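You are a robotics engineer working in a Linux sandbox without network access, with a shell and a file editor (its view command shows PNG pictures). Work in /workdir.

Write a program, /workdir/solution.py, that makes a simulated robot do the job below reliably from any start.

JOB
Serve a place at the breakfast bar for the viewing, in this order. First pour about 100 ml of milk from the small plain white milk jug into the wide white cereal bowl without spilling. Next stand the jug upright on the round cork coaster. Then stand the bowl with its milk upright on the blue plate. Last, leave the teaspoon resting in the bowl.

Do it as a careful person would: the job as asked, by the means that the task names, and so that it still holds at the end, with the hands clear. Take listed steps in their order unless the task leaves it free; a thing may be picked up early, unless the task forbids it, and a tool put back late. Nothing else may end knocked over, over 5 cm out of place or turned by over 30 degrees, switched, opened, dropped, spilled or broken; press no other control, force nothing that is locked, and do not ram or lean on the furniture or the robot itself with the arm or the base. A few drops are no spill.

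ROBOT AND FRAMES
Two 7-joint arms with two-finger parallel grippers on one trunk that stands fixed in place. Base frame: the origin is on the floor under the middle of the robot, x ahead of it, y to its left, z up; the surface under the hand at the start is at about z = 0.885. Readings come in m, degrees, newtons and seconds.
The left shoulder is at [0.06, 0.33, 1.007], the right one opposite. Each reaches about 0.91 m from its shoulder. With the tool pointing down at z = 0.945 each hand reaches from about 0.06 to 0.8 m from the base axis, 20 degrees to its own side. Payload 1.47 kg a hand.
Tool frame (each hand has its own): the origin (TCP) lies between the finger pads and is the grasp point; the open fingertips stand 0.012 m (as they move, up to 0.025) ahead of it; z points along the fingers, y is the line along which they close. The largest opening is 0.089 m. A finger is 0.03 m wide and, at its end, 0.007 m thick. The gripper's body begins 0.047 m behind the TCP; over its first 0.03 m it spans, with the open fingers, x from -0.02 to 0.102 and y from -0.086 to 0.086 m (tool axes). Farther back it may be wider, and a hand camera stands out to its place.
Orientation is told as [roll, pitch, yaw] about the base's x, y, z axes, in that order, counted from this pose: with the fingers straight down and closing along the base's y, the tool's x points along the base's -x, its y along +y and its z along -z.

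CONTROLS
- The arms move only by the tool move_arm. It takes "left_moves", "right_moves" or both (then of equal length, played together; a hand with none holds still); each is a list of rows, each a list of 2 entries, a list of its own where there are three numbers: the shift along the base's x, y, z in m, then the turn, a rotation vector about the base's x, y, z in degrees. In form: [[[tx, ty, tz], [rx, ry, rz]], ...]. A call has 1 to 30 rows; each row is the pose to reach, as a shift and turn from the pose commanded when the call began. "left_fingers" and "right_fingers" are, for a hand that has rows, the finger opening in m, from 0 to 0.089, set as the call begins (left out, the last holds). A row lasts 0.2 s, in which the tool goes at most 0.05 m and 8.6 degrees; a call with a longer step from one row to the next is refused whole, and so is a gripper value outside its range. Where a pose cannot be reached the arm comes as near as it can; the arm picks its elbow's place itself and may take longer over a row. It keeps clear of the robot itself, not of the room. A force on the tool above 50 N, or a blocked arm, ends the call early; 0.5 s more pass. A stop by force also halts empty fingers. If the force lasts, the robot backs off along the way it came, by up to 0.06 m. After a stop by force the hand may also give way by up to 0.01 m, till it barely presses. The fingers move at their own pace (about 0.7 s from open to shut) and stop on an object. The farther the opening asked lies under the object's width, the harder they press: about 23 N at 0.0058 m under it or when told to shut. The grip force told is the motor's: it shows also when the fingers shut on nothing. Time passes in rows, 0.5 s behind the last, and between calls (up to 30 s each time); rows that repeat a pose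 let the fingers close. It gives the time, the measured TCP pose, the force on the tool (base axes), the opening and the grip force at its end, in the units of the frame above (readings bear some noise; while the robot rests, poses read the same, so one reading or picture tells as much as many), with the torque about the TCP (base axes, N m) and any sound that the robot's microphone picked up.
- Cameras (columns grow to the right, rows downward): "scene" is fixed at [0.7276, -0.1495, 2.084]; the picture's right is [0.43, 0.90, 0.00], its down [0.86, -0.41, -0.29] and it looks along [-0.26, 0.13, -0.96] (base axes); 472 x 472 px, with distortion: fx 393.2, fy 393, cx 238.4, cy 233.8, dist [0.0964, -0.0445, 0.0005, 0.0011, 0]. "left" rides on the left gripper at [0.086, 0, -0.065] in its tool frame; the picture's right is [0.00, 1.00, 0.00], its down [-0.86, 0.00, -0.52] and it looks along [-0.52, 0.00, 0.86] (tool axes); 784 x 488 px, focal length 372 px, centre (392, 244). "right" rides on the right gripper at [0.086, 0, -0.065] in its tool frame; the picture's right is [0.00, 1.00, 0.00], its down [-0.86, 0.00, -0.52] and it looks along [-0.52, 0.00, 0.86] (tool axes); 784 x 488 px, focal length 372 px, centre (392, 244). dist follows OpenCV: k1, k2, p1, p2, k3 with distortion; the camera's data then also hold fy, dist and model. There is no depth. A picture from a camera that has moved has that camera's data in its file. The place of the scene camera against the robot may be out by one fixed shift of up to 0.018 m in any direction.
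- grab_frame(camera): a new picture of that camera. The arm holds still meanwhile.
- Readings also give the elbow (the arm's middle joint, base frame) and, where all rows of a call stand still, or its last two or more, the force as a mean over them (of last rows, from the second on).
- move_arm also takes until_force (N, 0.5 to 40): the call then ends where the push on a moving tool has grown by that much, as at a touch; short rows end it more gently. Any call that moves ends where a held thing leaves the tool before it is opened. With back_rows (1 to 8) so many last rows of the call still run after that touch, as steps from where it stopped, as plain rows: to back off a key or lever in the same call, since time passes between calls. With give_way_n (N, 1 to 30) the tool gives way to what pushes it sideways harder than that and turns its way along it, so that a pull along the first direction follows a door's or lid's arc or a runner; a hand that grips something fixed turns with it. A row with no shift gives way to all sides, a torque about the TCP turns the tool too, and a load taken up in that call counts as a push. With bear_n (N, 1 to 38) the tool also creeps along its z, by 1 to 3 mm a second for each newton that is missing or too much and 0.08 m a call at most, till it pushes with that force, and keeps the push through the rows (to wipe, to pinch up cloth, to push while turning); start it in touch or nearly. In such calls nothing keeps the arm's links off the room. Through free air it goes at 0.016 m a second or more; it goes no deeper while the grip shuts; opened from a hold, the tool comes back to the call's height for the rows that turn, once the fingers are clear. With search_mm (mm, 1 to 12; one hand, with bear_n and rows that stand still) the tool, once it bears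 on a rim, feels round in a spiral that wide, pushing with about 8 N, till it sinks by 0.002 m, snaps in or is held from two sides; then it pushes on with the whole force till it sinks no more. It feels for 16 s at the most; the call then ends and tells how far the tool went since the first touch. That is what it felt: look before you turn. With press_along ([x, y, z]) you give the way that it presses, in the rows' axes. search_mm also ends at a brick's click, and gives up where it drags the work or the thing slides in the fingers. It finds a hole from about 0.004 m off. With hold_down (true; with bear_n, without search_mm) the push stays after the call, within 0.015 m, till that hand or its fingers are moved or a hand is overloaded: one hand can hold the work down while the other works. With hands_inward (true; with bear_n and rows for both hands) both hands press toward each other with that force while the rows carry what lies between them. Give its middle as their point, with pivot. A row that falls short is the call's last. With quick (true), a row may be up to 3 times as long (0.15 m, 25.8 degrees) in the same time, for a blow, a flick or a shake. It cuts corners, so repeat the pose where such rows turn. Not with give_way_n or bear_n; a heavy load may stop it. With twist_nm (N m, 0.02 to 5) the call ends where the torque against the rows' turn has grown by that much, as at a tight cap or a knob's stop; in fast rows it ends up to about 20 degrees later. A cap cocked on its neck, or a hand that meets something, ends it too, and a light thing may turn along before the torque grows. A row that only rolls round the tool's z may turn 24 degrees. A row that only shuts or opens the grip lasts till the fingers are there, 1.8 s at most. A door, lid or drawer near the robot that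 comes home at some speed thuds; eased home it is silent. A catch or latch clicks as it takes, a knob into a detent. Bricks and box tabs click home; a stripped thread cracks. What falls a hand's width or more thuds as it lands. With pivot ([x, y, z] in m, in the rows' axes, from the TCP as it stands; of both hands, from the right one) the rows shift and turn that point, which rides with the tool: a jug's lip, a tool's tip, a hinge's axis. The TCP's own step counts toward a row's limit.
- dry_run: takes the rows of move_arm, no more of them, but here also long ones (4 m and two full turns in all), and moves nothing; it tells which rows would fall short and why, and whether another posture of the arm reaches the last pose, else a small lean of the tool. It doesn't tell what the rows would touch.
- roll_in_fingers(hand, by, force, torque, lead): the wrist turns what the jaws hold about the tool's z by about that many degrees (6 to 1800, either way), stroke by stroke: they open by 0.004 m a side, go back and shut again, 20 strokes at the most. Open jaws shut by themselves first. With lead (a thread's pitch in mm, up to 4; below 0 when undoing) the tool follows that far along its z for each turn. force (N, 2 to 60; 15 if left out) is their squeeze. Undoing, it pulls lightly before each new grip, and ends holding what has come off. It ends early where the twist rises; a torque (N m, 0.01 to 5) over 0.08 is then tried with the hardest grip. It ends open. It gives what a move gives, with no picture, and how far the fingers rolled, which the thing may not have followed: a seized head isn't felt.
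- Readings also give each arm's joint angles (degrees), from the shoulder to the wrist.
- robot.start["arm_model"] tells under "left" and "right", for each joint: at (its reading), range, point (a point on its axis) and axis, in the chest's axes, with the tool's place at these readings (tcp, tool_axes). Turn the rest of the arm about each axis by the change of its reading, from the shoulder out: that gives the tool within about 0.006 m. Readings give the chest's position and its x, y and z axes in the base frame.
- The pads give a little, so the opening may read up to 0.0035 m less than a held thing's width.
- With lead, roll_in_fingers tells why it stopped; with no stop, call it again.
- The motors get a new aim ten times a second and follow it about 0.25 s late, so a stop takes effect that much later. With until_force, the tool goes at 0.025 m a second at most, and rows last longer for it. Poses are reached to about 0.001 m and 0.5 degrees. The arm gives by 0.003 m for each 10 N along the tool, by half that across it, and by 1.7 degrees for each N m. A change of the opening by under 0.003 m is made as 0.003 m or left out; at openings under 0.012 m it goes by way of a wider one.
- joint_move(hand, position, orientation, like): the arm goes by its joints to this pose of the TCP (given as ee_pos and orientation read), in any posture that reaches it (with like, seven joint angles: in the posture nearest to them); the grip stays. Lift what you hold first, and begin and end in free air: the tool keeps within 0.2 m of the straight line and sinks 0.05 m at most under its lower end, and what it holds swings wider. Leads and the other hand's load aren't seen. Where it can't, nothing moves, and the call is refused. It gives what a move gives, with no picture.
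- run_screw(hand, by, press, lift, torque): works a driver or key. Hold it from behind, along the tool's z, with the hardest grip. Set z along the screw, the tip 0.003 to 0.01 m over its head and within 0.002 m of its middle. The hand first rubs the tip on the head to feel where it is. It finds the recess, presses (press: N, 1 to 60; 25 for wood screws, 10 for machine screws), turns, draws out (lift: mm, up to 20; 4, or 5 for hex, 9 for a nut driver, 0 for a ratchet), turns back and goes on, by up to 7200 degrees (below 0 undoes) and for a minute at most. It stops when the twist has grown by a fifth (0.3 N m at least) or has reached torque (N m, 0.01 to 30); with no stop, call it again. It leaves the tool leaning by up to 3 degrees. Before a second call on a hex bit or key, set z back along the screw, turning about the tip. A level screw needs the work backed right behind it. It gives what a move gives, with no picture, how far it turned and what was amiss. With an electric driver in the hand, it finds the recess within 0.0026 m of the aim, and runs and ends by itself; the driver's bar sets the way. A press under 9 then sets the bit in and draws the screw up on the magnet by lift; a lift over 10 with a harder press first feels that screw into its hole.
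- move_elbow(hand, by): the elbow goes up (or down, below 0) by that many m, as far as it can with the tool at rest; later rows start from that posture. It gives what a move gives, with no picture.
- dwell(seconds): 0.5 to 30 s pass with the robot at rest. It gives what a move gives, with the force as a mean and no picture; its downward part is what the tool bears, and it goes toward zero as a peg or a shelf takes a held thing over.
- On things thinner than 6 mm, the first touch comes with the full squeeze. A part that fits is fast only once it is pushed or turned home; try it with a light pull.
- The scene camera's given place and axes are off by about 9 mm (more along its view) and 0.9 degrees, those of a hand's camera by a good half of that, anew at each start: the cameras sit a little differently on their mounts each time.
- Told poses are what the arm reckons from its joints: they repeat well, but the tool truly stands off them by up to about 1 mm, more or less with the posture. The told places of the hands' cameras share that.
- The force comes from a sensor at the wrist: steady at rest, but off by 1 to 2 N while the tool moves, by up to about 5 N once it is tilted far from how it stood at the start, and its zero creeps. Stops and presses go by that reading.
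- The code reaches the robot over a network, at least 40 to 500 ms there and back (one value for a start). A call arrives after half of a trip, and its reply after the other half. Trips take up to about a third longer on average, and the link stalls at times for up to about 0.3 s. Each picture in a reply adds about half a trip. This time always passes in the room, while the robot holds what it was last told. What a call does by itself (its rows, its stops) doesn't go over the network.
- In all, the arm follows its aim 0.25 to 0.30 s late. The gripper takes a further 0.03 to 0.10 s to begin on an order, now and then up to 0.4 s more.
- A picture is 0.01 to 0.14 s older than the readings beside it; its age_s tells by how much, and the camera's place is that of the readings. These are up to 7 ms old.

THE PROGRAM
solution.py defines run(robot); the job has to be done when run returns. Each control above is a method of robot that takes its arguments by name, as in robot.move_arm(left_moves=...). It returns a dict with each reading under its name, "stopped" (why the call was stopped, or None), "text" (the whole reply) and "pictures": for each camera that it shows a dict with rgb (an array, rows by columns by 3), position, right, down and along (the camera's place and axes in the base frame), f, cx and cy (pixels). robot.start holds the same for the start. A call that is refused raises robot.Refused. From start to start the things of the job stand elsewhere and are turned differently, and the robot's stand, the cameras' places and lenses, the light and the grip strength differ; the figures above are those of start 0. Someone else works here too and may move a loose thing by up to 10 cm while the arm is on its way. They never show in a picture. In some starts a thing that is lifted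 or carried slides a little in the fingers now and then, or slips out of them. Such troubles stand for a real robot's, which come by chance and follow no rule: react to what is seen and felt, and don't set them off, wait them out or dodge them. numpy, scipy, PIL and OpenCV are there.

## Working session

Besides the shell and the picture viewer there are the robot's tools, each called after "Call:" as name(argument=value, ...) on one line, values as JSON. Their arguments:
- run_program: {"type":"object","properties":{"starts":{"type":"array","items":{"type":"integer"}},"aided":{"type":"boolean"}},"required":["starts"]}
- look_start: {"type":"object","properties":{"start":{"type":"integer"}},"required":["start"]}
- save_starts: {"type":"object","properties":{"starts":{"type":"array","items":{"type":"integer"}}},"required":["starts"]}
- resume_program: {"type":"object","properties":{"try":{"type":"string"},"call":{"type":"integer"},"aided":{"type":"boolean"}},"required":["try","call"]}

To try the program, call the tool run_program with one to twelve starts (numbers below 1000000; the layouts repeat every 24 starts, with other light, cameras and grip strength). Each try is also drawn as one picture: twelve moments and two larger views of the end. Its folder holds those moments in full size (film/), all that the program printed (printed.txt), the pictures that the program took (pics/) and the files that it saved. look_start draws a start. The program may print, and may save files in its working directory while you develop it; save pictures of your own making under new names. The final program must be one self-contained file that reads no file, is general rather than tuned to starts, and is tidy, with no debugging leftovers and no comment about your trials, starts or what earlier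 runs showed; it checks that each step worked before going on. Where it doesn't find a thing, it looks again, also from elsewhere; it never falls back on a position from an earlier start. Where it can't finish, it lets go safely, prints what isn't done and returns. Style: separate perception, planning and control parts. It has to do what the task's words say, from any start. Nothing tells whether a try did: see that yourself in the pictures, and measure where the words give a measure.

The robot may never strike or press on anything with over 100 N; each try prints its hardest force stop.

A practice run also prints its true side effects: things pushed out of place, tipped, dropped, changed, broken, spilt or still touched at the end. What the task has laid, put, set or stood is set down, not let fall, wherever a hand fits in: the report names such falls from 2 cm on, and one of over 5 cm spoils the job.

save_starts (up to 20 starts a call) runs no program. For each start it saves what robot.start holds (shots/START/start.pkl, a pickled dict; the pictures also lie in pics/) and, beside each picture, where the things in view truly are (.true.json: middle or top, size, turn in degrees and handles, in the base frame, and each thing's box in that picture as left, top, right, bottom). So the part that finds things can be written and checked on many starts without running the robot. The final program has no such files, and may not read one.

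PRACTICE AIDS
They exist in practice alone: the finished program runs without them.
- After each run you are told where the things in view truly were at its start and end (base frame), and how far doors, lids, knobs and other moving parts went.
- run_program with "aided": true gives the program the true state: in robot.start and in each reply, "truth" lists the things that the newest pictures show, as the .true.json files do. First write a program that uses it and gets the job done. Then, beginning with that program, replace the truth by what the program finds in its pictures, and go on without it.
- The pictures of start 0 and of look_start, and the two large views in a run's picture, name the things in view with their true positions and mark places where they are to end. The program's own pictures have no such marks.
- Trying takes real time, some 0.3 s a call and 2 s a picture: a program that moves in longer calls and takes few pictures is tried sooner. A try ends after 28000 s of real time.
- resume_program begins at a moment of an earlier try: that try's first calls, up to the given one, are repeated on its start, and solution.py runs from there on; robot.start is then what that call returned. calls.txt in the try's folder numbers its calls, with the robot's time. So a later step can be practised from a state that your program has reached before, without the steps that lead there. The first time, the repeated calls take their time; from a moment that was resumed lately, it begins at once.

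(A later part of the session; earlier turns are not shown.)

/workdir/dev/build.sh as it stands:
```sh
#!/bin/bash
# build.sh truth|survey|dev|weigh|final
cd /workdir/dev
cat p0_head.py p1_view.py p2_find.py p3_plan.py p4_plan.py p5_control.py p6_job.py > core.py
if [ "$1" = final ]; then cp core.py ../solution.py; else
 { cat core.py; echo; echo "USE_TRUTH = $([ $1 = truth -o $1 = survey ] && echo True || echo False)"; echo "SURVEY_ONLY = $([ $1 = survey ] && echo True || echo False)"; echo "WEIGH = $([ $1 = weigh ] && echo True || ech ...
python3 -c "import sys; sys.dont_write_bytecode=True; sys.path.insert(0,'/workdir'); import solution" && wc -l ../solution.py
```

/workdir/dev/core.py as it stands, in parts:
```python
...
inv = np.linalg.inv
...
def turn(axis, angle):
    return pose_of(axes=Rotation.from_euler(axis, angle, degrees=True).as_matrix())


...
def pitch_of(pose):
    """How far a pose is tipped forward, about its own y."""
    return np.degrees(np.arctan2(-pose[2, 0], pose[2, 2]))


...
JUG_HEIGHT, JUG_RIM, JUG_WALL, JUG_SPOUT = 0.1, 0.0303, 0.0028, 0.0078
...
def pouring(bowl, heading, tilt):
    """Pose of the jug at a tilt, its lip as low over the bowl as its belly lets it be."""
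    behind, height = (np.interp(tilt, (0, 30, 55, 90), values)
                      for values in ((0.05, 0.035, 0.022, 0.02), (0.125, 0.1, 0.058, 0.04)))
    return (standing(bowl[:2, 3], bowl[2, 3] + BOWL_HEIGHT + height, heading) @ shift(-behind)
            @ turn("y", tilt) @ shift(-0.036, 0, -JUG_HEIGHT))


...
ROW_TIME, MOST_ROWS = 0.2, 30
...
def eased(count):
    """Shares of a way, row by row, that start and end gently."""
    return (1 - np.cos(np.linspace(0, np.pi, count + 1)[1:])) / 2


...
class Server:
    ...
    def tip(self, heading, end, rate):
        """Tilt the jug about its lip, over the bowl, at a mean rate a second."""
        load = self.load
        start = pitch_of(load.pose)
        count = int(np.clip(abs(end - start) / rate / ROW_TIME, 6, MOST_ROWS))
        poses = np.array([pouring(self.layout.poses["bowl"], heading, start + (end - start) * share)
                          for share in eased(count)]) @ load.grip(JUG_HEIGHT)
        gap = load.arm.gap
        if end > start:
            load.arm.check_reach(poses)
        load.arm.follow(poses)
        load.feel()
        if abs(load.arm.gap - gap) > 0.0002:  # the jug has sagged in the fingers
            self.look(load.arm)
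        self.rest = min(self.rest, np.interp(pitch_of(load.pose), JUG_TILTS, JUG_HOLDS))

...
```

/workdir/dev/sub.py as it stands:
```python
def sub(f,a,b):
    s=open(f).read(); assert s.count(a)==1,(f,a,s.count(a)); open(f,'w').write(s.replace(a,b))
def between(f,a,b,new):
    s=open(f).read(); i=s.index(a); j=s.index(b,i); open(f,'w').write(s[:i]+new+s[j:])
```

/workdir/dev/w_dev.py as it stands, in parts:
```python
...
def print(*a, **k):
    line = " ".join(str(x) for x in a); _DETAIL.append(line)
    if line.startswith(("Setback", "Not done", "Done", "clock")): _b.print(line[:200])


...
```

Call:
run_program(starts=[164,165,166,167,168,169,170,171,172,173,174,175], aided=true)

```text
start 164: the program ran to its end; ended at 400 s after 194 calls; force stops 0; side effects: none; picture: runs/053_start164/film.png
truly, at the start (base frame, m): milk jug middle [0.858, 0.072, 0.935], turned 40.0 degrees; cereal bowl middle [0.481, -0.354, 0.919], turned 141.0 degrees; coaster middle [0.7, -0.341, 0.888], turned 16.0 degrees; side plate middle [0.45, 0.015, 0.903], turned -90.0 degrees; teaspoon middle [0.514, 0.36, 0.892], turned 161.0 degrees; round place mat middle [0.45, 0.705, 0.887], turned -90.0 degrees; teacup middle [0.695, 0.46, 0.92], turned 110.0 degrees; tap lever middle [0.74, 0.594, 0.966], turned to 0.0 degrees (shut 0.0, open 50.0); washing-up liquid pump middle [0.688, 0.78, 1.043], slid to -0.0 (shut 0.0, open 0.013); dinner plate middle [0.45, 0.015, 0.899], turned -90.0 degrees; round place mat middle [0.45, 0.015, 0.886], turned -90.0 degrees
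truly, at the end (base frame, m): milk jug middle [0.702, -0.322, 0.941], turned 75.0 degrees; cereal bowl middle [0.452, 0.014, 0.932], turned -174.0 degrees; coaster middle [0.7, -0.341, 0.888], turned 16.0 degrees; side plate middle [0.45, 0.015, 0.903], turned -90.0 degrees; teaspoon middle [0.46, 0.048, 0.947], turned -100.0 degrees
truly, parts that move: tap lever turns from 0 (shut) to 50 (open) degrees: 0 at the start, 0 to 0 on the way, 0 at the end; washing-up liquid pump slides from 0 (shut) to 13 (open) mm: -0 at the start, -0 to -0 on the way, -0 at the end
Done, with about 96 ml of milk in the bowl
[R11stop] [L5] ml0/0.10 r125w23 ml0/0.07 r46w67 ml70/0.87 r16w36 ml96/0.89 [h2] close-bowl@28:0.37 pick7 streak0.39
clock 400.1 calls 194 pics 42 cpu 56

start 165: the program ran to its end; ended at 338 s after 147 calls; force stops 0; side effects: none; picture: runs/053_start165/film.png
truly, at the start (base frame, m): milk jug middle [0.836, -0.024, 0.935], turned 136.0 degrees; cereal bowl middle [0.289, -0.456, 0.919], turned 178.0 degrees; coaster middle [0.684, -0.325, 0.888], turned -85.0 degrees; side plate middle [0.35, -0.035, 0.903], turned -90.0 degrees; teaspoon middle [0.298, 0.404, 0.892], turned -151.0 degrees; teacup middle [0.595, 0.41, 0.92], turned 110.0 degrees; tap lever middle [0.64, 0.545, 0.966], turned to 0.0 degrees (shut 0.0, open 50.0); round place mat middle [0.35, 0.655, 0.887], turned -90.0 degrees
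truly, at the end (base frame, m): milk jug middle [0.667, -0.32, 0.941], turned 162.0 degrees; cereal bowl middle [0.355, -0.036, 0.932], turned -91.0 degrees; coaster middle [0.684, -0.325, 0.888], turned -85.0 degrees; side plate middle [0.35, -0.035, 0.903], turned -90.0 degrees; teaspoon middle [0.351, 0.001, 0.947], turned -83.0 degrees
truly, parts that move: tap lever turns from 0 (shut) to 50 (open) degrees: 0 at the start, 0 to 0 on the way, 0 at the end
Done, with about 98 ml of milk in the bowl
[R3] gj14.8 [h3] ml0/0.13 r124w51 [h3] ml22/0.87 r44w63 ml98/0.91 [h1] pick7 streak0.42
clock 337.9 calls 147 pics 34 cpu 41

start 166: the program ran to its end; ended at 383 s after 197 calls; force stops 0; side effects: none; picture: runs/053_start166/film.png
truly, at the start (base frame, m): milk jug middle [0.821, -0.028, 0.935], turned 65.0 degrees; cereal bowl middle [0.525, -0.397, 0.919], turned -161.0 degrees; coaster middle [0.82, -0.234, 0.888], turned -36.0 degrees; side plate middle [0.5, 0.015, 0.903], turned -90.0 degrees; teaspoon middle [0.585, 0.367, 0.892], turned -83.0 degrees; round place mat middle [0.5, 0.705, 0.887], turned -90.0 degrees; teacup middle [0.745, 0.46, 0.92], turned 110.0 degrees; tap lever middle [0.79, 0.594, 0.966], turned to 0.0 degrees (shut 0.0, open 50.0); washing-up liquid pump middle [0.738, 0.78, 1.043], slid to -0.0 (shut 0.0, open 0.013)
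truly, at the end (base frame, m): milk jug middle [0.821, -0.218, 0.941], turned 67.0 degrees; cereal bowl middle [0.502, 0.017, 0.932], turned -103.0 degrees; coaster middle [0.82, -0.234, 0.888], turned -36.0 degrees; side plate middle [0.5, 0.015, 0.903], turned -90.0 degrees; teaspoon middle [0.508, 0.049, 0.946], turned -105.0 degrees
truly, parts that move: tap lever turns from 0 (shut) to 50 (open) degrees: 0 at the start, 0 to 0 on the way, 0 at the end; washing-up liquid pump slides from 0 (shut) to 13 (open) mm: -0 at the start, -0 to -0 on the way, -0 at the end
Setback: right hand to [ 0.38 -0.36  1.05]: no way there
Setback: right hand to [ 0.75 -0.14  0.98]: no way there
Setback: right hand to [ 0.75 -0.14  0.98]: no way there
Setback: right hand to [ 0.75 -0.14  0.98]: no way there
Setback: right hand to [ 0.75 -0.14  0.98]: no way there
Setback: no way to handle the jug
Done, with about 98 ml of milk in the bowl
[R9] way103 FAIL [h28stop] way103 FAIL [h45stop] way103 FAIL [h65stop] way103 FAIL [h85stop] way103 FAIL way103 way81 gj14.3 [R5] gj14.3 held@17:turn11 [h3] ml0/0.13 r126w9 ml0/0.10 r37w85 ml83/0.90 r20w12 ml98/0.91 [h1] [h1] pick7 streak0.25
clock 382.7 calls 197 pics 44 cpu 53

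start 167: the program ran to its end; ended at 270 s after 145 calls; force stops 0; side effects: none; picture: runs/053_start167/film.png
truly, at the start (base frame, m): milk jug middle [0.875, -0.189, 0.935], turned -70.0 degrees; cereal bowl middle [0.291, -0.057, 0.919], turned -46.0 degrees; coaster middle [0.711, -0.427, 0.888], turned 59.0 degrees; side plate middle [0.647, 0.152, 0.903], turned -135.0 degrees; teaspoon middle [0.771, 0.473, 0.892], turned 148.0 degrees
truly, at the end (base frame, m): milk jug middle [0.721, -0.438, 0.941], turned -45.0 degrees; cereal bowl middle [0.647, 0.151, 0.932], turned 14.0 degrees; coaster middle [0.711, -0.427, 0.888], turned 59.0 degrees; side plate middle [0.647, 0.152, 0.903], turned -135.0 degrees; teaspoon middle [0.658, 0.183, 0.946], turned -111.0 degrees
Done, with about 94 ml of milk in the bowl
[R4] ml0/0.13 r124w18 ml10/0.77 r35w110 [h3] ml94/0.88 [h1] pick6 streak0.31
clock 270.0 calls 145 pics 35 cpu 35

start 168: the program ran to its end; ended at 341 s after 194 calls; force stops 0; side effects: none; picture: runs/053_start168/film.png
truly, at the start (base frame, m): milk jug middle [0.768, -0.227, 0.935], turned -141.0 degrees; cereal bowl middle [0.538, -0.346, 0.919], turned 100.0 degrees; coaster middle [0.861, 0.002, 0.888], turned -7.0 degrees; side plate middle [0.45, 0.065, 0.903], turned -90.0 degrees; teaspoon middle [0.469, 0.489, 0.892], turned 156.0 degrees; dinner plate middle [0.45, 0.065, 0.899], turned -90.0 degrees; round place mat middle [0.45, 0.065, 0.886], turned -90.0 degrees
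truly, at the end (base frame, m): milk jug middle [0.853, -0.013, 0.941], turned -108.0 degrees; cereal bowl middle [0.454, 0.064, 0.932], turned 147.0 degrees; coaster middle [0.861, 0.002, 0.888], turned -7.0 degrees; side plate middle [0.45, 0.065, 0.903], turned -90.0 degrees; teaspoon middle [0.457, 0.096, 0.946], turned -91.0 degrees
truly, parts that move: tap lever turns from 0 (shut) to 50 (open) degrees: 0 at the start, 0 to 0 on the way, 0 at the end
Setback: stopped in row 14 (left hand): the held thing left the tool; the commanded pose is now the measured one
Done, with about 98 ml of milk in the bowl
[R3] gj14.8 [h2] ml0/0.17 r125w37 ml0/0.17 r63w95 ml67/0.86 slid [h3] ml65/0.87 r28w55 ml98/0.90 [h1] [h1] pick7 fallen pick8 streak0.40
clock 341.1 calls 194 pics 42 cpu 45

start 169: the program ran to its end; ended at 275 s after 152 calls; force stops 0; side effects: none; picture: runs/053_start169/film.png
truly, at the start (base frame, m): milk jug middle [0.828, 0.052, 0.935], turned 163.0 degrees; cereal bowl middle [0.493, -0.233, 0.919], turned -105.0 degrees; coaster middle [0.698, -0.133, 0.888], turned 100.0 degrees; side plate middle [0.35, 0.165, 0.903], turned -90.0 degrees; teaspoon middle [0.209, 0.582, 0.892], turned 75.0 degrees; dinner plate middle [0.35, 0.165, 0.899], turned -90.0 degrees; round place mat middle [0.35, 0.165, 0.886], turned -90.0 degrees; teacup middle [0.595, 0.4, 0.92], turned -110.0 degrees
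truly, at the end (base frame, m): milk jug middle [0.702, -0.115, 0.941], turned 86.0 degrees; cereal bowl middle [0.349, 0.167, 0.932], turned -64.0 degrees; coaster middle [0.698, -0.133, 0.888], turned 100.0 degrees; side plate middle [0.35, 0.165, 0.903], turned -90.0 degrees; teaspoon middle [0.341, 0.198, 0.946], turned -71.0 degrees
Done, with about 110 ml of milk in the bowl
[R4] [h4] gj14.8 [h5] ml0/0.21 r120w35 [h5] ml25/0.84 r34w74 ml110/0.91 [h4] gb11.6 pick8 streak0.31
clock 275.4 calls 152 pics 35 cpu 39

start 170: the program ran to its end; ended at 384 s after 188 calls; force stops 0; side effects: none; picture: runs/053_start170/film.png
truly, at the start (base frame, m): milk jug middle [0.683, 0.126, 0.935], turned -163.0 degrees; cereal bowl middle [0.568, -0.252, 0.919], turned -43.0 degrees; coaster middle [0.921, -0.199, 0.888], turned -7.0 degrees; side plate middle [0.4, 0.065, 0.903], turned -90.0 degrees; teaspoon middle [0.382, 0.368, 0.892], turned 86.0 degrees; dinner plate middle [0.4, 0.065, 0.899], turned -90.0 degrees; round place mat middle [0.4, 0.065, 0.886], turned -90.0 degrees
truly, at the end (base frame, m): milk jug middle [0.912, -0.185, 0.941], turned 124.0 degrees; cereal bowl middle [0.397, 0.065, 0.932], turned 3.0 degrees; coaster middle [0.921, -0.199, 0.888], turned -7.0 degrees; side plate middle [0.4, 0.065, 0.903], turned -90.0 degrees; teaspoon middle [0.392, 0.1, 0.947], turned -85.0 degrees
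truly, parts that move: tap lever turns from 0 (shut) to 50 (open) degrees: 0 at the start, 0 to 0 on the way, 0 at the end
Setback: stopped in row 21 (left hand): the held thing left the tool; the commanded pose is now the measured one
Done, with about 92 ml of milk in the bowl
[R4] gj14.7 held@9:turn17 [h3] ml0/0.17 r119w13 ml0/0.20 r26w103 ml89/0.92 slid [h4] ml92/0.90 [h3] gj13.6 close-bowl@26:0.40 pick8 pick8 streak0.38
clock 383.8 calls 188 pics 41 cpu 41

start 171: the program ran to its end; ended at 298 s after 161 calls; force stops 0; side effects: none; picture: runs/053_start171/film.png
truly, at the start (base frame, m): milk jug middle [0.838, -0.06, 0.935], turned 72.0 degrees; cereal bowl middle [0.52, -0.26, 0.919], turned 89.0 degrees; coaster middle [0.794, -0.234, 0.888], turned 26.0 degrees; side plate middle [0.45, 0.015, 0.903], turned -90.0 degrees; teaspoon middle [0.317, 0.353, 0.892], turned 80.0 degrees; dinner plate middle [0.45, 0.015, 0.899], turned -90.0 degrees; round place mat middle [0.45, 0.015, 0.886], turned -90.0 degrees
truly, at the end (base frame, m): milk jug middle [0.801, -0.217, 0.941], turned 72.0 degrees; cereal bowl middle [0.452, 0.015, 0.932], turned 135.0 degrees; coaster middle [0.794, -0.234, 0.888], turned 26.0 degrees; side plate middle [0.45, 0.015, 0.903], turned -90.0 degrees; teaspoon middle [0.439, 0.047, 0.946], turned -69.0 degrees
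Done, with about 98 ml of milk in the bowl
[R6] ml0/0.15 r125w5 ml0/0.17 gj15.6 r35w74 [h5] ml76/0.87 r10w13 ml98/0.89 [h3] pick7 streak0.28
clock 298.1 calls 161 pics 37 cpu 38

start 172: the program ran to its end; ended at 423 s after 218 calls; force stops 0; side effects: none; picture: runs/053_start172/film.png
truly, at the start (base frame, m): milk jug middle [0.934, -0.22, 0.935], turned 41.0 degrees; cereal bowl middle [0.327, -0.018, 0.919], turned -178.0 degrees; coaster middle [0.636, -0.266, 0.888], turned -64.0 degrees; side plate middle [0.647, 0.152, 0.903], turned -135.0 degrees; teaspoon middle [0.74, 0.46, 0.892], turned -170.0 degrees; dinner plate middle [0.647, 0.152, 0.899], turned -135.0 degrees; round place mat middle [0.647, 0.152, 0.886], turned -135.0 degrees
truly, at the end (base frame, m): milk jug middle [0.649, -0.281, 0.941], turned -41.0 degrees; cereal bowl middle [0.648, 0.152, 0.932], turned -149.0 degrees; coaster middle [0.636, -0.266, 0.888], turned -64.0 degrees; side plate middle [0.647, 0.152, 0.903], turned -135.0 degrees; teaspoon middle [0.657, 0.18, 0.945], turned -107.0 degrees
Setback: stopped in row 8 (left hand): the held thing left the tool; the commanded pose is now the measured one
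Done, with about 104 ml of milk in the bowl
[R11stop] [R2] [h2] ml0/0.15 r125w0 ml0/0.14 gj14.4 r34w90 ml75/0.86 r9w19 ml104/0.89 [h1] pick7 spoon@38:moved28 nopick spoon@39:moved52 pick7 streak0.35
clock 422.7 calls 218 pics 41 cpu 52

start 173: the program ran to its end; ended at 476 s after 252 calls; force stops 0; side effects: none; picture: runs/053_start173/film.png
truly, at the start (base frame, m): milk jug middle [0.755, -0.033, 0.935], turned 123.0 degrees; cereal bowl middle [0.43, -0.267, 0.919], turned 140.0 degrees; coaster middle [0.783, -0.204, 0.888], turned 155.0 degrees; side plate middle [0.45, 0.015, 0.903], turned -90.0 degrees; teaspoon middle [0.384, 0.366, 0.892], turned -93.0 degrees; round place mat middle [0.45, 0.705, 0.887], turned -90.0 degrees; washing-up liquid pump middle [0.688, 0.78, 1.043], slid to -0.0 (shut 0.0, open 0.013); tap lever middle [0.74, 0.594, 0.966], turned to 0.0 degrees (shut 0.0, open 50.0); teacup middle [0.695, 0.46, 0.92], turned 110.0 degrees
truly, at the end (base frame, m): milk jug middle [0.786, -0.191, 0.941], turned 87.0 degrees; cereal bowl middle [0.451, 0.014, 0.932], turned 169.0 degrees; coaster middle [0.783, -0.204, 0.888], turned 155.0 degrees; side plate middle [0.45, 0.015, 0.903], turned -90.0 degrees; teaspoon middle [0.444, 0.045, 0.946], turned -79.0 degrees
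truly, parts that move: washing-up liquid pump slides from 0 (shut) to 13 (open) mm: -0 at the start, -0 to -0 on the way, -0 at the end; tap lever turns from 0 (shut) to 50 (open) degrees: 0 at the start, 0 to 0 on the way, 0 at the end
Done, with about 98 ml of milk in the bowl
[L4] held@9:turn10 [h5] ml0/0.12 slid [h3] ml0/0.10 r119w32 ml0/0.18 gj13.2 slid [h4] ml0/0.16 gj12.4 slid [h5] ml0/0.16 [L4] [L5] ml0/0.19 r50w92 ml62/0.87 gj14.8 slid [h3] ml64/0.88 r13w45 ml98/0.92 [h2] close-bowl@46:0.32 pick7 streak0.27
clock 476.3 calls 252 pics 60 cpu 57

start 174: the program ran to its end; ended at 354 s after 177 calls; force stops 0; side effects: none; picture: runs/053_start174/film.png
truly, at the start (base frame, m): milk jug middle [0.911, 0.14, 0.935], turned 41.0 degrees; cereal bowl middle [0.404, -0.247, 0.919], turned -65.0 degrees; coaster middle [0.882, -0.043, 0.888], turned -86.0 degrees; side plate middle [0.5, 0.115, 0.903], turned -90.0 degrees; teaspoon middle [0.528, 0.582, 0.892], turned -20.0 degrees; dinner plate middle [0.5, 0.115, 0.899], turned -90.0 degrees; round place mat middle [0.5, 0.115, 0.886], turned -90.0 degrees
truly, at the end (base frame, m): milk jug middle [0.877, -0.028, 0.941], turned 101.0 degrees; cereal bowl middle [0.502, 0.115, 0.932], turned -48.0 degrees; coaster middle [0.882, -0.043, 0.888], turned -86.0 degrees; side plate middle [0.5, 0.115, 0.903], turned -90.0 degrees; teaspoon middle [0.504, 0.149, 0.947], turned -93.0 degrees
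truly, parts that move: tap lever turns from 0 (shut) to 50 (open) degrees: 0 at the start, 0 to 0 on the way, 0 at the end
Done, with about 98 ml of milk in the bowl
[L12stop] [L4] ml0/0.11 r124w0 ml0/0.18 r34w84 [h3] ml91/0.89 r24w2 ml98/0.89 [h1] close-bowl@30:0.47 pick8 streak0.29
clock 353.4 calls 177 pics 40 cpu 49

start 175: the program ran to its end; ended at 392 s after 176 calls; force stops 0; side effects: none; picture: runs/053_start175/film.png
truly, at the start (base frame, m): milk jug middle [0.877, 0.027, 0.935], turned -84.0 degrees; cereal bowl middle [0.205, 0.004, 0.919], turned 56.0 degrees; coaster middle [0.589, -0.309, 0.888], turned 32.0 degrees; side plate middle [0.576, 0.223, 0.903], turned -135.0 degrees; teaspoon middle [0.785, 0.376, 0.892], turned -5.0 degrees; dinner plate middle [0.576, 0.223, 0.899], turned -135.0 degrees; round place mat middle [0.576, 0.223, 0.886], turned -135.0 degrees
truly, at the end (base frame, m): milk jug middle [0.601, -0.324, 0.941], turned -42.0 degrees; cereal bowl middle [0.578, 0.222, 0.932], turned 125.0 degrees; coaster middle [0.589, -0.309, 0.888], turned 32.0 degrees; side plate middle [0.576, 0.223, 0.903], turned -135.0 degrees; teaspoon middle [0.59, 0.252, 0.946], turned -108.0 degrees
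Done, with about 110 ml of milk in the bowl
[R4] gj14.4 held@9:turn11 [h3] ml0/0.11 gj13.6 held@11:turn13 slid [h3] ml0/0.15 r111w68 ml21/0.81 r22w80 ml110/0.91 [h2] close-bowl@25:0.44 close-spoon@32:-0.02 nopick spoon@33:miss0.42 spoon@34:moved54 nopick pick7 streak0.30
clock 391.7 calls 176 pics 40 cpu 43
```

```bash
cd /workdir; grep -v "pic[1-4] " runs/053_start166/detail.txt | cut -c1-190 | head -42; for f in runs/04[0-8]*/printed.txt runs/049*/printed.txt runs/05*/printed.txt; do grep -o "about [0-9]* ml" $f; done | sort -k2 -n | uniq -c | tr '\n' ';'; echo; cat runs/04[2-8]*/printed.txt runs/05*/printed.txt | python3 -c "
import sys,re,numpy as np
out=[]
for l in sys.stdin:
    if not l.startswith('['): continue
    ml=None; rest=215; pend=None
    for t in l.split():
        m=re.match(r'ml(\d+)/',t); r=re.match(r'r(-?\d+)w(\d+)',t)
        if m:
            v=int(m.group(1))
            if pend and pend[0]>0 and v>0: out.append((pend[0],pend[1],pend[2],v-pend[0]-(pend[1]-pend[2])))
            pend=None; ml=v
        if r: pend=(ml or 0,rest,int(r.group(1))); rest=int(r.group(1))
A=np.array(out); big=A[:,1]-A[:,2]>50
print(len(A),'big',big.sum(),np.percentile(A[big,3],[0,5,25,50,75,95,100]),'small',np.percentile(A[~big,3],[0,5,25,50,75,95,100]))
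"
```

```text
   [2] SWING [ 17.   0.   3.  73. -12.  73.  20.] [7.6, 0.4, 12.6, 72.8, -12.4, 73.1, 20.5]
   [7] SWING [ 17.   0.   3.  73. -12.  73.  20.] [7.7, 0.4, 12.5, 72.7, -12.4, 73.1, 20.5]
   map 101 299
[10] t=21 PLAN jug right pitch 12 skew 90 cost 9.1 goal (0.5413,-0.3116,0.978) h-105
   [14] pic5 jug:  (0.8112,-0.0417,0.885) h-115 s0.90 d2 err [-2.4  2.2 -0.3] -0
   [16] pic6 jug:  (0.8131,-0.0431,0.884) h-115 s0.90 d2 err [-0.5  0.8 -0.8] 0
   [20] pic7 close jug 0.89 d0.5 true-exp [0.5 0.8 0.8] -0 tilt 0
   [22] pic8 close jug 0.90 d1.1 true-exp [0.5 0.8 0.8] -0 tilt 0
   [23] shut gap 0.0165 force 27.8 F [-0.2, -1.5, 3.3] z 0.9503
   [24] way 0.73/0.59 s103.0 foot mm [ 47  65  63  52  48  48  48  48  48  25  25 100] [ 43  80 -45  22 -35  52  88]
   [24] FAIL no way there
Setback: right hand to [ 0.38 -0.36  1.05]: no way there
[25] t=66 PLAN jug right pitch 24 skew 90 cost 27.8 stop (0.6900,-0.1600,0.885) h-150
   [25] way 0.29/0.18 s103.0 foot mm [49 66 75 83 81 75 58 34 25 25 25 25] [ 43  80 -45  22 -35  51  88]
   [25] FAIL no way there
Setback: right hand to [ 0.75 -0.14  0.98]: no way there
[26] t=67 PLAN jug right pitch 24 skew 90 cost 45.1 stop (0.6900,-0.1600,0.885) h-150
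   [26] way 0.17/0.18 s103.0 foot mm [25 25 25 25 25 25 25 25 25 25 25 25] [ 43  82 -45  22 -36  51  90]
   [26] FAIL no way there
Setback: right hand to [ 0.75 -0.14  0.98]: no way there
[27] t=69 PLAN jug right pitch 24 skew 90 cost 65.1 stop (0.6900,-0.1600,0.885) h-150
   [27] way 0.17/0.18 s103.0 foot mm [25 25 25 25 25 25 25 25 25 25 25 25] [ 43  82 -45  22 -36  51  90]
   [27] FAIL no way there
Setback: right hand to [ 0.75 -0.14  0.98]: no way there
[28] t=71 PLAN jug right pitch 24 skew 90 cost 85.1 stop (0.6900,-0.1600,0.885) h-150
   [28] way 0.17/0.18 s103.0 foot mm [25 25 25 25 25 25 25 25 25 25 25 25] [ 43  82 -45  22 -36  51  90]
   [28] FAIL no way there
Setback: right hand to [ 0.75 -0.14  0.98]: no way there
   [29] way 0.17/0.18 s103.0 foot mm [25 25 25 25 25 25 25 25 25 25 25 25] [ 43  82 -45  22 -36  51  90]
   [32] pic9 in hand s0.80 turn [-2.  6. -2.] tilt 16 true 14
   pic9 held jug tilt 14/16 off [  1. -16. -14.] gap 0.0148
   [32] way 0.34/0.15 s81.4 foot mm [26 26 26 25 25 25 25 25 25 25 25 25] [ 54  65 -55  68 -32  72  99]
   [34] GAP ('jug', 0.0148) -> 0.0143
   [35] pic10 in hand s0.82 turn [0. 0. 2.] tilt 1 true 1
   pic10 held jug tilt 1/2 off [-1. -4. -2.] gap 0.0143
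   [37] release jug dz 1.3 gap 0.0148
   [40] pic11 close jug 0.87 d4.7 true-exp [1.8 3.5 0. ] 1 tilt 0
   [43] pic12 close jug 0.86 d0.3 true-exp [-1.1 -0.3  0. ] 0 tilt 0
Setback: no way to handle the jug
[46] t=102 PLAN jug right pitch 18 skew 90 cost 5.1 goal (0.4760,-0.3202,0.978) h-60
   [52] pic13 jug:  (0.6686,-0.3023,0.885) h-165 s0.88 d2 err [-0.6  1.6 -0.3] -1
   [54] pic14 jug:  (0.6685,-0.3034,0.884) h-164 s0.85 d1 err [-0.7  0.4 -0.5] -0
      5 about 0 ml;      3 about 92 ml;      6 about 94 ml;      4 about 96 ml;     19 about 98 ml;     15 about 100 ml;      7 about 102 ml;      4 about 104 ml;      3 about 106 ml;      1 about 108 ml;      3 about 110 ml;      1 about 125 ml;
49 big 24 [-64.    -9.7   -6.    -3.     0.     2.85  29.  ] small [-7.  -5.8 -3.  -2.   0.   3.4  5. ]
```

```bash
cd /workdir/dev; sed -n 60,215p p4_plan.py; sed -n 1,30p p3_plan.py
```

```text
    def posts(self, without):
        return np.array([(*moved(pose, np.array([[x, 0, 0]]))[0, :2], radius, pose[2, 3] + top)
                         for name, pose in self.poses.items() if name != without
                         for x, radius, top in POSTS[name]])

    def all_posts(self, without):
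        return np.r_[self.posts(without), self.clutter]

    def beyond(self, places):
        """How far places lie outside the part that is surely on the bar: that among the job's things."""
        return np.array([max(-cv2.pointPolygonTest(self.among, tuple(place), True), 0) for place in places])

    def free_places(self, name):
        """Bare places for a thing."""
        free = roof(self.bare, LOAD_RADIUS + 0.01, self.all_posts(name)) == 0
        return self.bare[free & (self.beyond(self.bare) == 0)]

    def stopovers(self, name, here):
        """The aim to stand a thing on the bare bar: where it stood, near where it is, or farther off."""
        places, last = self.free_places(name), self.poses[name]
        distances = np.linalg.norm(places - here[:2, 3], axis=1)
        places = [*places[np.argsort(distances)[:1]], *spread(places[distances < 0.2], 5), *spread(places, 6)]
        places = np.unique(places + [last[:2, 3]] * int(last[2, 3] < BAR + 0.003), axis=0)
        stops = np.array([standing(place, BAR, heading) for place in places for heading in range(0, 360, 15)])
        efforts = np.array([6 * apart(stop, here) + turned_by(stop, here) / 120 for stop in stops])
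        efforts += REGRASP * (floor_under(name, stops, self.all_posts(name), 0.0) > BAR + 0.005)
        return Aim(stops.reshape(-1, 1, 4, 4), efforts, (BY_HANDLE, BY_NECK, BY_RIM, BY_STEM))

    def ways(self, name, hold, direct):
        """Ways for the tool that take a load round or just over the things in a direct way, with their costs.

        The map makes other things larger than they are, so in need a way may cut through their outskirts.
        """
        bulge = np.sin(np.linspace(0, np.pi, len(direct))).clip(0) ** 0.8
        bows = [(0, 0, height) for height in (0, 0.06, 0.12)]
        bows += [bow for size in (0.05, 0.1, 0.16, 0.23) for bow in ring(size, 0, 8)]
        for bow in bows:
            way = direct.copy()
            way[:, :2, 3] += np.outer(bulge, bow[:2])
            steps = np.linalg.norm(np.diff(way[:, :2, 3], axis=0, prepend=way[:1, :2, 3]), axis=1)
            along, outside = np.cumsum(steps), self.beyond((way @ inv(hold.grip))[:, :2, 3])
            wide, close, bold = (least_heights(name, hold, way, posts, margin) for posts, margin in (
                (self.all_posts(name), MARGIN), (self.all_posts(name), 0.004), (self.posts(name), MARGIN)))
            for least, risk in ((wide, 0), (close, 6), (bold, 12)):
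                heights = np.maximum(least, direct[:, 2, 3].min() + bulge * bow[2])
                heights[[0, -1]] = np.maximum(heights, direct[:, 2, 3])[[0, -1]]
                way[:, 2, 3] = (heights - np.abs(along[:, None] - along)).max(axis=1)
                drop, cutting = (way @ inv(hold.grip))[:, 2, 3] - BAR, way[:, 2, 3] < close - 0.001
                tolls = 1 + (drop / hold.style.lift) ** 2 + 10 * outside + 200 * cutting
                yield way.copy(), risk + steps @ tolls


class Reach:
    """Judges the postures and the ways of one arm."""

    def __init__(self, chain, other_shoulder):
        self.chain = chain
        self.robot = [MAST, (*chain.shoulder[:2], *OWN_COLUMN), (*other_shoulder[:2], *PARKED_ARM)]
        self.shunned = []

    def shun(self, pose, cost):
        """Make a tool pose dearer that the arm has failed to get to."""
        self.shunned.append((pose, cost))

    def strain(self, poses, joints, posts=(), clutter=()):
        """How awkward it is to take each tool pose with each posture."""
        tools, points, axes = self.chain.forward(joints)
        wrist, axes, (low, high) = points[:, 4], self.chain.side * axes, self.chain.limits
        balls = np.concatenate([moved(poses, HAND_BALLS[:, :3]),
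                                points[:, 4:5] + FOREARM_BALLS[:, :2] @ axes[:, 4:6],
                                points[:, 3:4] + ELBOW_BALLS[:, :1] @ axes[:, 3:4]], 1)
        radii = np.r_[HAND_BALLS[:, -1], FOREARM_BALLS[:, -1], ELBOW_BALLS[:, -1]]
        misses = np.linalg.norm((tools - poses) * (0.2, 0.2, 0.2, 1), axis=(1, 2))
        needs = np.array([ramp(misses, 0.002, 0.004),
                          ramp(np.degrees(np.minimum(joints - low, high - joints)).min(axis=1), 30, 4),
                          ramp(np.linalg.norm(wrist - self.chain.shoulder, axis=1), 0.58, 0.647),
                          ramp(clearance(balls, radii, self.robot), 0.06, 0.005),
                          ramp(clearance(balls, radii, [(0, 0, 2, BAR), *posts]), 0.03, 0.003),
                          ramp(clearance(balls, radii, clutter), 0.04, -0.02)])
        cost = (2.5, 2.5, 2.5, 2.5, 2.5, 6) @ np.minimum(needs, 2) ** 3 + BARRED * (needs.max(axis=0) >= 1)
        cost += (joints[:, 2::2] ** 2).sum(axis=1) / 12
        for pose, extra in self.shunned:
            cost += extra * (np.linalg.norm((poses - pose) * (1, 1, 1, 12), axis=(1, 2)) < 0.5)
        return cost

    def course(self, joints, series, posts=(), clutter=()):
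        """The cost of going from each posture through each series of tool poses, and the
        postures at these poses.  Things count at the poses, not on the way between them."""
        joints = np.array(np.broadcast_to(joints, (len(series), 7)))
        worst, travel, postures = np.zeros(len(series)), np.zeros(len(series)), []
        for poses in np.swapaxes(series, 0, 1):
            live = np.flatnonzero(worst < BARRED)
            if len(live):
                moving = joints[live]
                for going, between in self.chain.steps(moving, poses[live]):
                    rows = live[going]
                    travel[rows] += np.linalg.norm(moving[going] - joints[rows], axis=1)
                    joints[rows] = moving[going]
                    worst[rows] = np.maximum(worst[rows], self.strain(between, joints[rows]))
                worst[live] = np.maximum(worst[live], self.strain(poses[live], joints[live], posts, clutter))
            postures.append(joints.copy())
        return worst + 0.15 * travel, np.stack(postures, 1)

    def raised(self, pose, joints, height):
        """A tool pose lifted to a height, and drawn in as far as that needs; and its posture."""
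        pulls = np.array([0, 0.015, 0.03, 0.06, 0.1, 0.15, 0.2, -0.05, -0.1])
        coordinates = np.repeat(self.chain.coordinates(pose[None]), len(pulls), 0)
        coordinates[:, 0] -= pulls
        coordinates[:, 2] += max(height - pose[2, 3], 0)
        poses = self.chain.poses_at(coordinates)
        ends = self.chain.reached(joints, poses)
        best = (self.strain(poses, ends) + 20 * np.abs(pulls)).argmin()
        return poses[best], ends[best]

    def overlook(self, pose, height):
        """A tool pose at a height from which the hand's camera looks down on a thing; and its posture."""
        offset = (pose[:3, 3] - self.chain.shoulder)[:2]
        close = np.clip((0.5 - np.linalg.norm(offset)) / 0.2, 0, 1)
        over = standing(pose[:2, 3], height, bearing(offset))
        tool = over @ shift(0.05 * (close - 1)) @ aimed(0, 54 + 22 * close)
        return self.raised(tool, self.chain.postures(tool[None])[0], height)

    def low_way(self, name, layout, hold, start, series):
        """Tool poses that take a load to the first of a series and leave the arm in a
        posture to go on through the others; and the strain of all that."""
        ways, costs = zip(*layout.ways(name, hold, self.chain.arc(start, series[0])(np.linspace(0, 1, 33))))
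        obstacles, marks = (layout.posts(name), layout.clutter), np.array(ways)[:, ::2]
        level = marks[:, 0, 2, 3] < start[2, 3] + 0.005
        marks[level, 0] = marks[level, 1]  # where the arm already is doesn't count
        strains, postures = self.course(hold.joints, marks, *obstacles)
        strains += self.course(postures[:, -1], np.array([series] * len(ways)), *obstacles)[0]
        best = (strains + costs).argmin()
        return [*ways[best], series[0]], strains[best]


class Planner:
    """Chooses the arm, the grip and the goal for a thing, by running through what the arm would do."""

    def __init__(self, reaches, layout, kind):
        self.reaches, self.layout, self.kind = reaches, layout, kind
        self.obstacles = layout.posts(kind.name), layout.clutter

    def holds(self, poses, styles, count):
        """For each of some poses of the thing, the easiest few holds in which each arm takes it there."""
        styles, grips, dislikes = zip(*(grip for grip in self.kind.grips if grip[0] in styles))
        grasps = (poses[:, None] @ np.array(grips)).reshape(-1, 4, 4)
        series = np.concatenate([np.stack([grasps @ shift(z=-FAR_LOOK), grasps], 1)] * len(Chain.SEEDS))
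        found = [[] for _ in poses]
        for hand, reach in self.reaches.items():
            entries = reach.chain.entries(series[:len(grasps), 0])
            costs, postures = reach.course(entries, series, *self.obstacles)
            costs = costs.reshape(-1, len(poses), len(grips)) + dislikes
            postures = postures.reshape(*costs.shape, 2, 7)
            for at, holds in enumerate(found):
                holds.extend(Hold(hand, styles[k], grips[k], *postures[seed, at, k], costs[seed, at, k])
                             for seed, k in cheapest(costs[:, at], count))


# =============================================================================
# Planning
# =============================================================================

REGRASP = 3.0  # cost of setting a thing down and taking it anew
DEAD_END = 4 * REGRASP  # cost of a hold in which the next step can't be done
BARRED = 100.0  # cost of what an arm can't or mustn't do
LIFT = 0.02  # how far a load is kept above the things that it passes over
MARGIN = 0.03  # and how far to the side of what it passes by
FAR_LOOK, NEAR_LOOK = 0.13, 0.06  # distances, along the tool, of the looks before a grasp
VIEW_HEIGHT, VIEW_PITCH = BAR + 0.27, 32.0  # of the camera and of the hand, to look while it holds the jug
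LOW_PITCHES = (11.0, 17.0, 24.0)  # of a hand at the jug's handle; a flatter one would touch the bar

# A manner of holding: the opening to come and go with, the least and the greatest gap
# of the fingers in a sound grip, and how high the thing is carried over the bare bar.
Style = namedtuple("Style", "opening gaps lift")
BY_HANDLE, BY_NECK = Style(0.03, (0.013, 0.022), 0.025), Style(OPEN, (0.056, 0.07), 0.008)
BY_RIM, BY_STEM = Style(0.04, (0.006, 0.022), 0.02), Style(0.03, (0.002, 0.014), 0.015)
# A way to hold a thing: the tool's pose in the thing's frame, the joint angles at
# the first look and with the thing in the hand, and what it costs to get there.
Hold = namedtuple("Hold", "hand style grip entry joints cost")
# What a thing is taken for: series of poses to choose one from, what each costs, the styles
# that will do, a point to look at first, and an aim to go on to in the same hold.
Aim = namedtuple("Aim", "goals costs styles target afterwards", defaults=(None, None))
Handling = namedtuple("Handling", "cost hold goal stopover", defaults=(None, None, None))


def unwound(series):
```

```bash
cd /workdir; f=$(grep -l "about 125" runs/04*/printed.txt); echo $f; cat $f; d=$(dirname $f); grep "TIP\|in hand\|MILK\|GAP" $d/detail.txt | cut -c1-120 | head -30; grep "TIP\|in hand\|MILK\|GAP\|held jug" runs/053_start175/detail.txt | cut -c1-120 | sed -n 9,30p
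```

```text
runs/042_start103/printed.txt
Done, with about 125 ml of milk in the bowl
[L14stop] held@9:turn10 [h7stop] [h7stop] [h7stop] [h7stop] held@13:turn12 [h8stop] held@14:turn12 [h7stop] [L3] held@20:turn18 [h2] ml0/0.08 gj16.3 held@23:turn16 gj16.8 gj16.3 held@25:turn16 r128w6 ml12/0.66 r36w56 [h3] ml40/0.70 r-20w69 held@31:turn17 [h2] held@32:turn17 [h3] held@33:turn17 [h2] held@34:turn18 [h3] held@35:turn18 [h2] held@36:turn17 [h3] ml125/0.74 [h2] held@38:turn17 [h1] held@39:turn19 [h2] held@40:turn20 [h0] held@41:turn21 [h1] held@42:turn21 [h0] close-bowl@51:0.49 pick8 streak0.23
clock 450.0 calls 224 pics 61 cpu 92
   [27] pic9 in hand s0.68 turn [-2. 10. -1.] tilt 11 true 0
   [29] pic10 in hand s0.68 turn [-2. -8. -1.] tilt 8 true 11
   [31] pic11 in hand s0.67 turn [ 1. -7. -0.] tilt 8 true 5
   [33] pic12 in hand s0.73 turn [0. 7. 1.] tilt 6 true 6
   [35] pic13 in hand s0.71 turn [-5. 11. -0.] tilt 13 true 3
   [37] pic14 in hand s0.66 turn [  4. -12.  -0.] tilt 12 true 14
   [39] pic15 in hand s0.63 turn [-3. -2. -0.] tilt 3 true 3
   [63] pic20 in hand s0.82 turn [10. 15.  1.] tilt 24 true 10
   [66] pic21 in hand s0.83 turn [2. 0. 1.] tilt 20 true 15
   pic21 MILK None [0.0115 0.0757]
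   [70] pic22 in hand s0.82 turn [1. 1. 0.] tilt 5 true 13
   [72] GAP ('jug', 0.0168) -> 0.0163
   [73] pic23 in hand s0.83 turn [ -8. -13.  -2.] tilt 8 true 9
   [77] GAP ('jug', 0.0163) -> 0.0168
   [78] pic24 in hand s0.82 turn [ 3. -1.  1.] tilt 54 true 55
   [80] GAP ('jug', 0.0168) -> 0.0163
   [81] pic25 in hand s0.87 turn [ 6. 15.  0.] tilt 16 true 4
   [82] TIP 90 rest 215->128 weighed 6
   [85] pic26 in hand s0.83 turn [ 1. -0.  1.] tilt 21 true 16
   pic26 MILK 11.833333333333336 [0.012  0.6587]
   [89] pic27 in hand s0.83 turn [ 2. -1.  1.] tilt 7 true 13
   [98] TIP 88 rest 128->36 weighed 56
   [101] pic28 in hand s0.80 turn [1. 0. 1.] tilt 24 true 15
   [103] pic29 in hand s0.82 turn [0. 0. 0.] tilt 24 true 15
   pic29 MILK 40.04166666666669 [0.0188 0.7009]
   [107] pic30 in hand s0.84 turn [-1.  1. -1.] tilt 8 true 12
   [116] TIP 60 rest 36->-20 weighed 69
   [119] pic31 in hand s0.79 turn [ -8. -15.  -2.] tilt 19 true 16
   [121] pic32 in hand s0.81 turn [ 7. 16.  0.] tilt 27 true 12
   [123] pic33 in hand s0.76 turn [ -9. -14.  -2.] tilt 18 true 17
   pic11 held jug tilt 15/17 off [ -9.  14. -17.] gap 0.0136
   [35] TIP 90 rest 215->215 weighed 0
   [38] pic12 in hand s0.89 turn [-1.  0. -1.] tilt 30 true 29
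   pic12 held jug tilt 29/30 off [ -3.  24. -24.] gap 0.0136
   pic12 MILK None [0.0115 0.153 ]
   [42] pic13 in hand s0.91 turn [-1. -0. -0.] tilt 14 true 14
   pic13 held jug tilt 14/15 off [ -1.  13. -12.] gap 0.0136
   [51] TIP 90 rest 215->111 weighed 68
   [54] pic14 in hand s0.90 turn [-0.  0. -1.] tilt 29 true 28
   pic14 held jug tilt 28/30 off [ -3.  25. -23.] gap 0.0136
   pic14 MILK 21.416666666666675 [0.0145 0.8143]
   [58] pic15 in hand s0.91 turn [-1.  0. -1.] tilt 14 true 14
   pic15 held jug tilt 14/15 off [ -1.  13. -12.] gap 0.0136
   [67] TIP 79 rest 111->22 weighed 80
   [70] pic16 in hand s0.89 turn [-1.  0. -1.] tilt 29 true 29
   pic16 held jug tilt 29/30 off [ -3.  24. -23.] gap 0.0136
   pic16 MILK 109.50000000000013 [0.03   0.9129]
   [74] pic17 in hand s0.86 turn [-1.  0. -1.] tilt 28 true 29
   pic17 held jug tilt 29/28 off [ 18.  14. -20.] gap 0.0136
   [77] pic18 in hand s0.87 turn [ 0. -0.  0.] tilt 14 true 14
   pic18 held jug tilt 14/14 off [  9.   7. -10.] gap 0.0136
```

```bash
cd /workdir/dev; python3 - <<'EOF'
from sub import *
between('p6_job.py','''        load = self.load
        start = pitch_of(load.pose)''','''        gap = load.arm.gap''','''        load, bowl = self.load, self.layout.poses["bowl"]
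        grip, tilts = load.grip(JUG_HEIGHT), np.arange(-30, 121, 10)
        leaning = [pitch_of(turn("y", tilt) @ grip @ inv(load.seat)) for tilt in tilts]  # the true tilts
        start, end = np.interp((pitch_of(load.pose), end), leaning, tilts)
        count = int(np.clip(abs(end - start) / rate / ROW_TIME, 6, MOST_ROWS))
        poses = np.array([pouring(bowl, heading, start + (end - start) * share) for share in eased(count)]) @ grip
''')
sub('p6_job.py','''        poses = np.array([pouring(bowl, heading, start + (end - start) * share) for share in eased(count)]) @ grip
''','''        poses = np.array([pouring(bowl, heading, tilt) for tilt in start + (end - start) * eased(count)]) @ grip
''')
sub('p6_job.py','''        poses = np.array([pouring(bowl, heading, tilt) for tilt in start + (end - start) * eased(count)]) @ grip
''','''        poses = [pouring(bowl, heading, tilt) for tilt in start + (end - start) * eased(count)] @ grip
''')
EOF
sed -n '/def tip/,/def pour_out/p' p6_job.py; ./build.sh dev; awk 'length>110' core.py; grep -v "pic[1-4] " ../runs/053_start175/detail.txt | sed -n '/PLAN spoon/,$p' | cut -c1-150;  grep -v "pic[1-4] " ../runs/053_start172/detail.txt | sed -n '/PLAN spoon/,$p' | cut -c1-150
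```

```text
    def tip(self, heading, end, rate):
        """Tilt the jug about its lip, over the bowl, at a mean rate a second."""
        load, bowl = self.load, self.layout.poses["bowl"]
        grip, tilts = load.grip(JUG_HEIGHT), np.arange(-30, 121, 10)
        leaning = [pitch_of(turn("y", tilt) @ grip @ inv(load.seat)) for tilt in tilts]  # the true tilts
        start, end = np.interp((pitch_of(load.pose), end), leaning, tilts)
        count = int(np.clip(abs(end - start) / rate / ROW_TIME, 6, MOST_ROWS))
        poses = [pouring(bowl, heading, tilt) for tilt in start + (end - start) * eased(count)] @ grip
        gap = load.arm.gap
        if end > start:
            load.arm.check_reach(poses)
        load.arm.follow(poses)
        load.feel()
        if abs(load.arm.gap - gap) > 0.0002:  # the jug has sagged in the fingers
            self.look(load.arm)
        self.rest = min(self.rest, np.interp(pitch_of(load.pose), JUG_TILTS, JUG_HOLDS))

    def pour_out(self, goal, amount):
2339 ../solution.py
[123] t=272 PLAN spoon left pitch 75 skew 0 cost 4.2 goal (0.6138,0.4695,0.910) h-98
   [127] pic30 spoon:  (0.7860,0.3765,0.885) h-5 s0.74 d1 err [1.  0.5 0. ] 0
   [129] pic31 spoon:  (0.7859,0.3767,0.885) h-5 s0.65 d0 err [0.9 0.7 0. ] 0
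   [133] pic32 close spoon -0.02 MISS true-exp [ 40.4 -36.3  -4. ] -1 tilt 18
[134] t=299 PLAN spoon left pitch 75 skew 0 cost 4.6 goal (0.6770,0.4516,0.910) h-113
   [141] pic33 spoon: MISS (0.8169,0.3358,0.885) h-10 s0.42 d51 err [-6.1 -1.2  4. ] -4
   [145] pic34 spoon:  (0.8240,0.3381,0.885) h-7 s0.59 d54 err [1.  1.1 4. ] -1
[145] t=324 PLAN spoon left pitch 75 skew 0 cost 5.7 goal (0.6623,0.4574,0.910) h-110
   [149] pic35 spoon:  (0.8243,0.3397,0.885) h-9 s0.63 d2 err [1.3 2.7 4. ] -3
   [151] pic36 spoon:  (0.8246,0.3402,0.885) h-10 s0.68 d1 err [1.6 3.2 4. ] -4
   [155] pic37 close spoon 0.73 d0.6 true-exp [-1.  -3.4 -4. ] 4 tilt 18
   [157] pic38 close spoon 0.74 d0.9 true-exp [-1.  -3.4 -4. ] 4 tilt 18
   [159] shut gap 0.0072 force 20.9 F [0.0, 0.5, -0.2] z 0.9141
   [160] way 0.22/0.19 s2.8 foot mm [15 15 23 23 23 23 23 23 23 23 23 25] [ -29   42   19   63   -1   85 -123]
   [162] way 0.25/0.22 s0.9 foot mm [ 25  26  36  48  62  80 101 101 101 101 101 101] [ -22   16   27   91    7   79 -107]
   pic39 held spoon tilt 13/0 off [ 1.  1. -3.] gap 0.0072
   [165] pic39 close bowl 0.72 d1.9 true-exp [ 0.4 -0.2 -0. ] 0 tilt 0
   [168] release spoon dz -3.5 gap 0.0072
   [175] pic40 bowl:  (0.5780,0.2216,0.899) h0 s0.91 d1 err [ 0.  -0.4  1. ] 0
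   pic40 spoon in bowl 0.3036849 (0.5903,0.2557,0.943) h-110
Done, with about 110 ml of milk in the bowl
clock 391.7 calls 176 pics 40 cpu 43
[146] t=290 PLAN spoon left pitch 75 skew 180 cost 3.1 goal (0.7200,0.3899,0.910) h-107
   [150] pic34 spoon:  (0.7403,0.4628,0.885) h-170 s0.71 d3 err [0.3 2.8 0. ] 0
   [152] pic35 spoon:  (0.7400,0.4618,0.885) h-169 s0.63 d1 err [0.  1.8 0. ] 1
   [156] pic36 close spoon 0.80 d0.7 true-exp [0.4 1.8 0. ] -1 tilt 0
   [158] pic37 close spoon 0.80 d0.5 true-exp [0.4 1.8 0. ] -1 tilt 0
   [160] shut gap 0.0068 force 27.5 F [0.2, -0.1, 0.1] z 0.9151
   [161] way 0.08/0.07 s2.0 foot mm [15 15 15 15 15 15 15 19 23 23 23 25] [ 11  38 -18  71  -3  67  71]
   STOPPED stopped in row 8 (left hand): the held thing left the tool; the commanded pose is now the measured one
Setback: stopped in row 8 (left hand): the held thing left the tool; the commanded pose is now the measured one
   [171] pic38 spoon:  (0.7423,0.4533,0.885) h-162 s0.72 d28 err [1.3 2.3 1. ] 0
[171] t=333 PLAN spoon left pitch 75 skew 180 cost 3.1 goal (0.7222,0.3893,0.910) h-107
   [182] shut gap 0.0000 force 21.1 F [0.1, 0.2, 0.0] z 0.9145
   [190] pic39 spoon:  (0.7226,0.4055,0.885) h-152 s0.69 d52 err [1.6 2.5 1. ] 1
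[190] t=368 PLAN spoon left pitch 75 skew 180 cost 3.0 goal (0.7182,0.3905,0.910) h-106
   [201] shut gap 0.0068 force 27.5 F [-0.1, 0.3, 0.5] z 0.9142
   [202] way 0.02/0.01 s2.2 foot mm [20 21 23 23 23 23 23 23 23 23 24 25] [ 27  45 -45  72  17  68  61]
   [204] way 0.25/0.22 s2.1 foot mm [ 25  27  36  48  62  80 102 102 102 102 102 102] [ 49  36 -46  71  10  81  81]
   pic40 held spoon tilt 6/0 off [-1. -2. -2.] gap 0.0068
   [207] pic40 close bowl 0.65 d4.3 true-exp [ 0.6  1.3 -0.6] 0 tilt 0
   [210] release spoon dz 1.4 gap 0.0068
   [217] pic41 bowl:  (0.6489,0.1526,0.899) h0 s0.92 d2 err [0.9 0.6 0.9] 0
   pic41 spoon in bowl 0.35026348 (0.6587,0.1876,0.943) h-106
Done, with about 104 ml of milk in the bowl
clock 422.7 calls 218 pics 41 cpu 52
```

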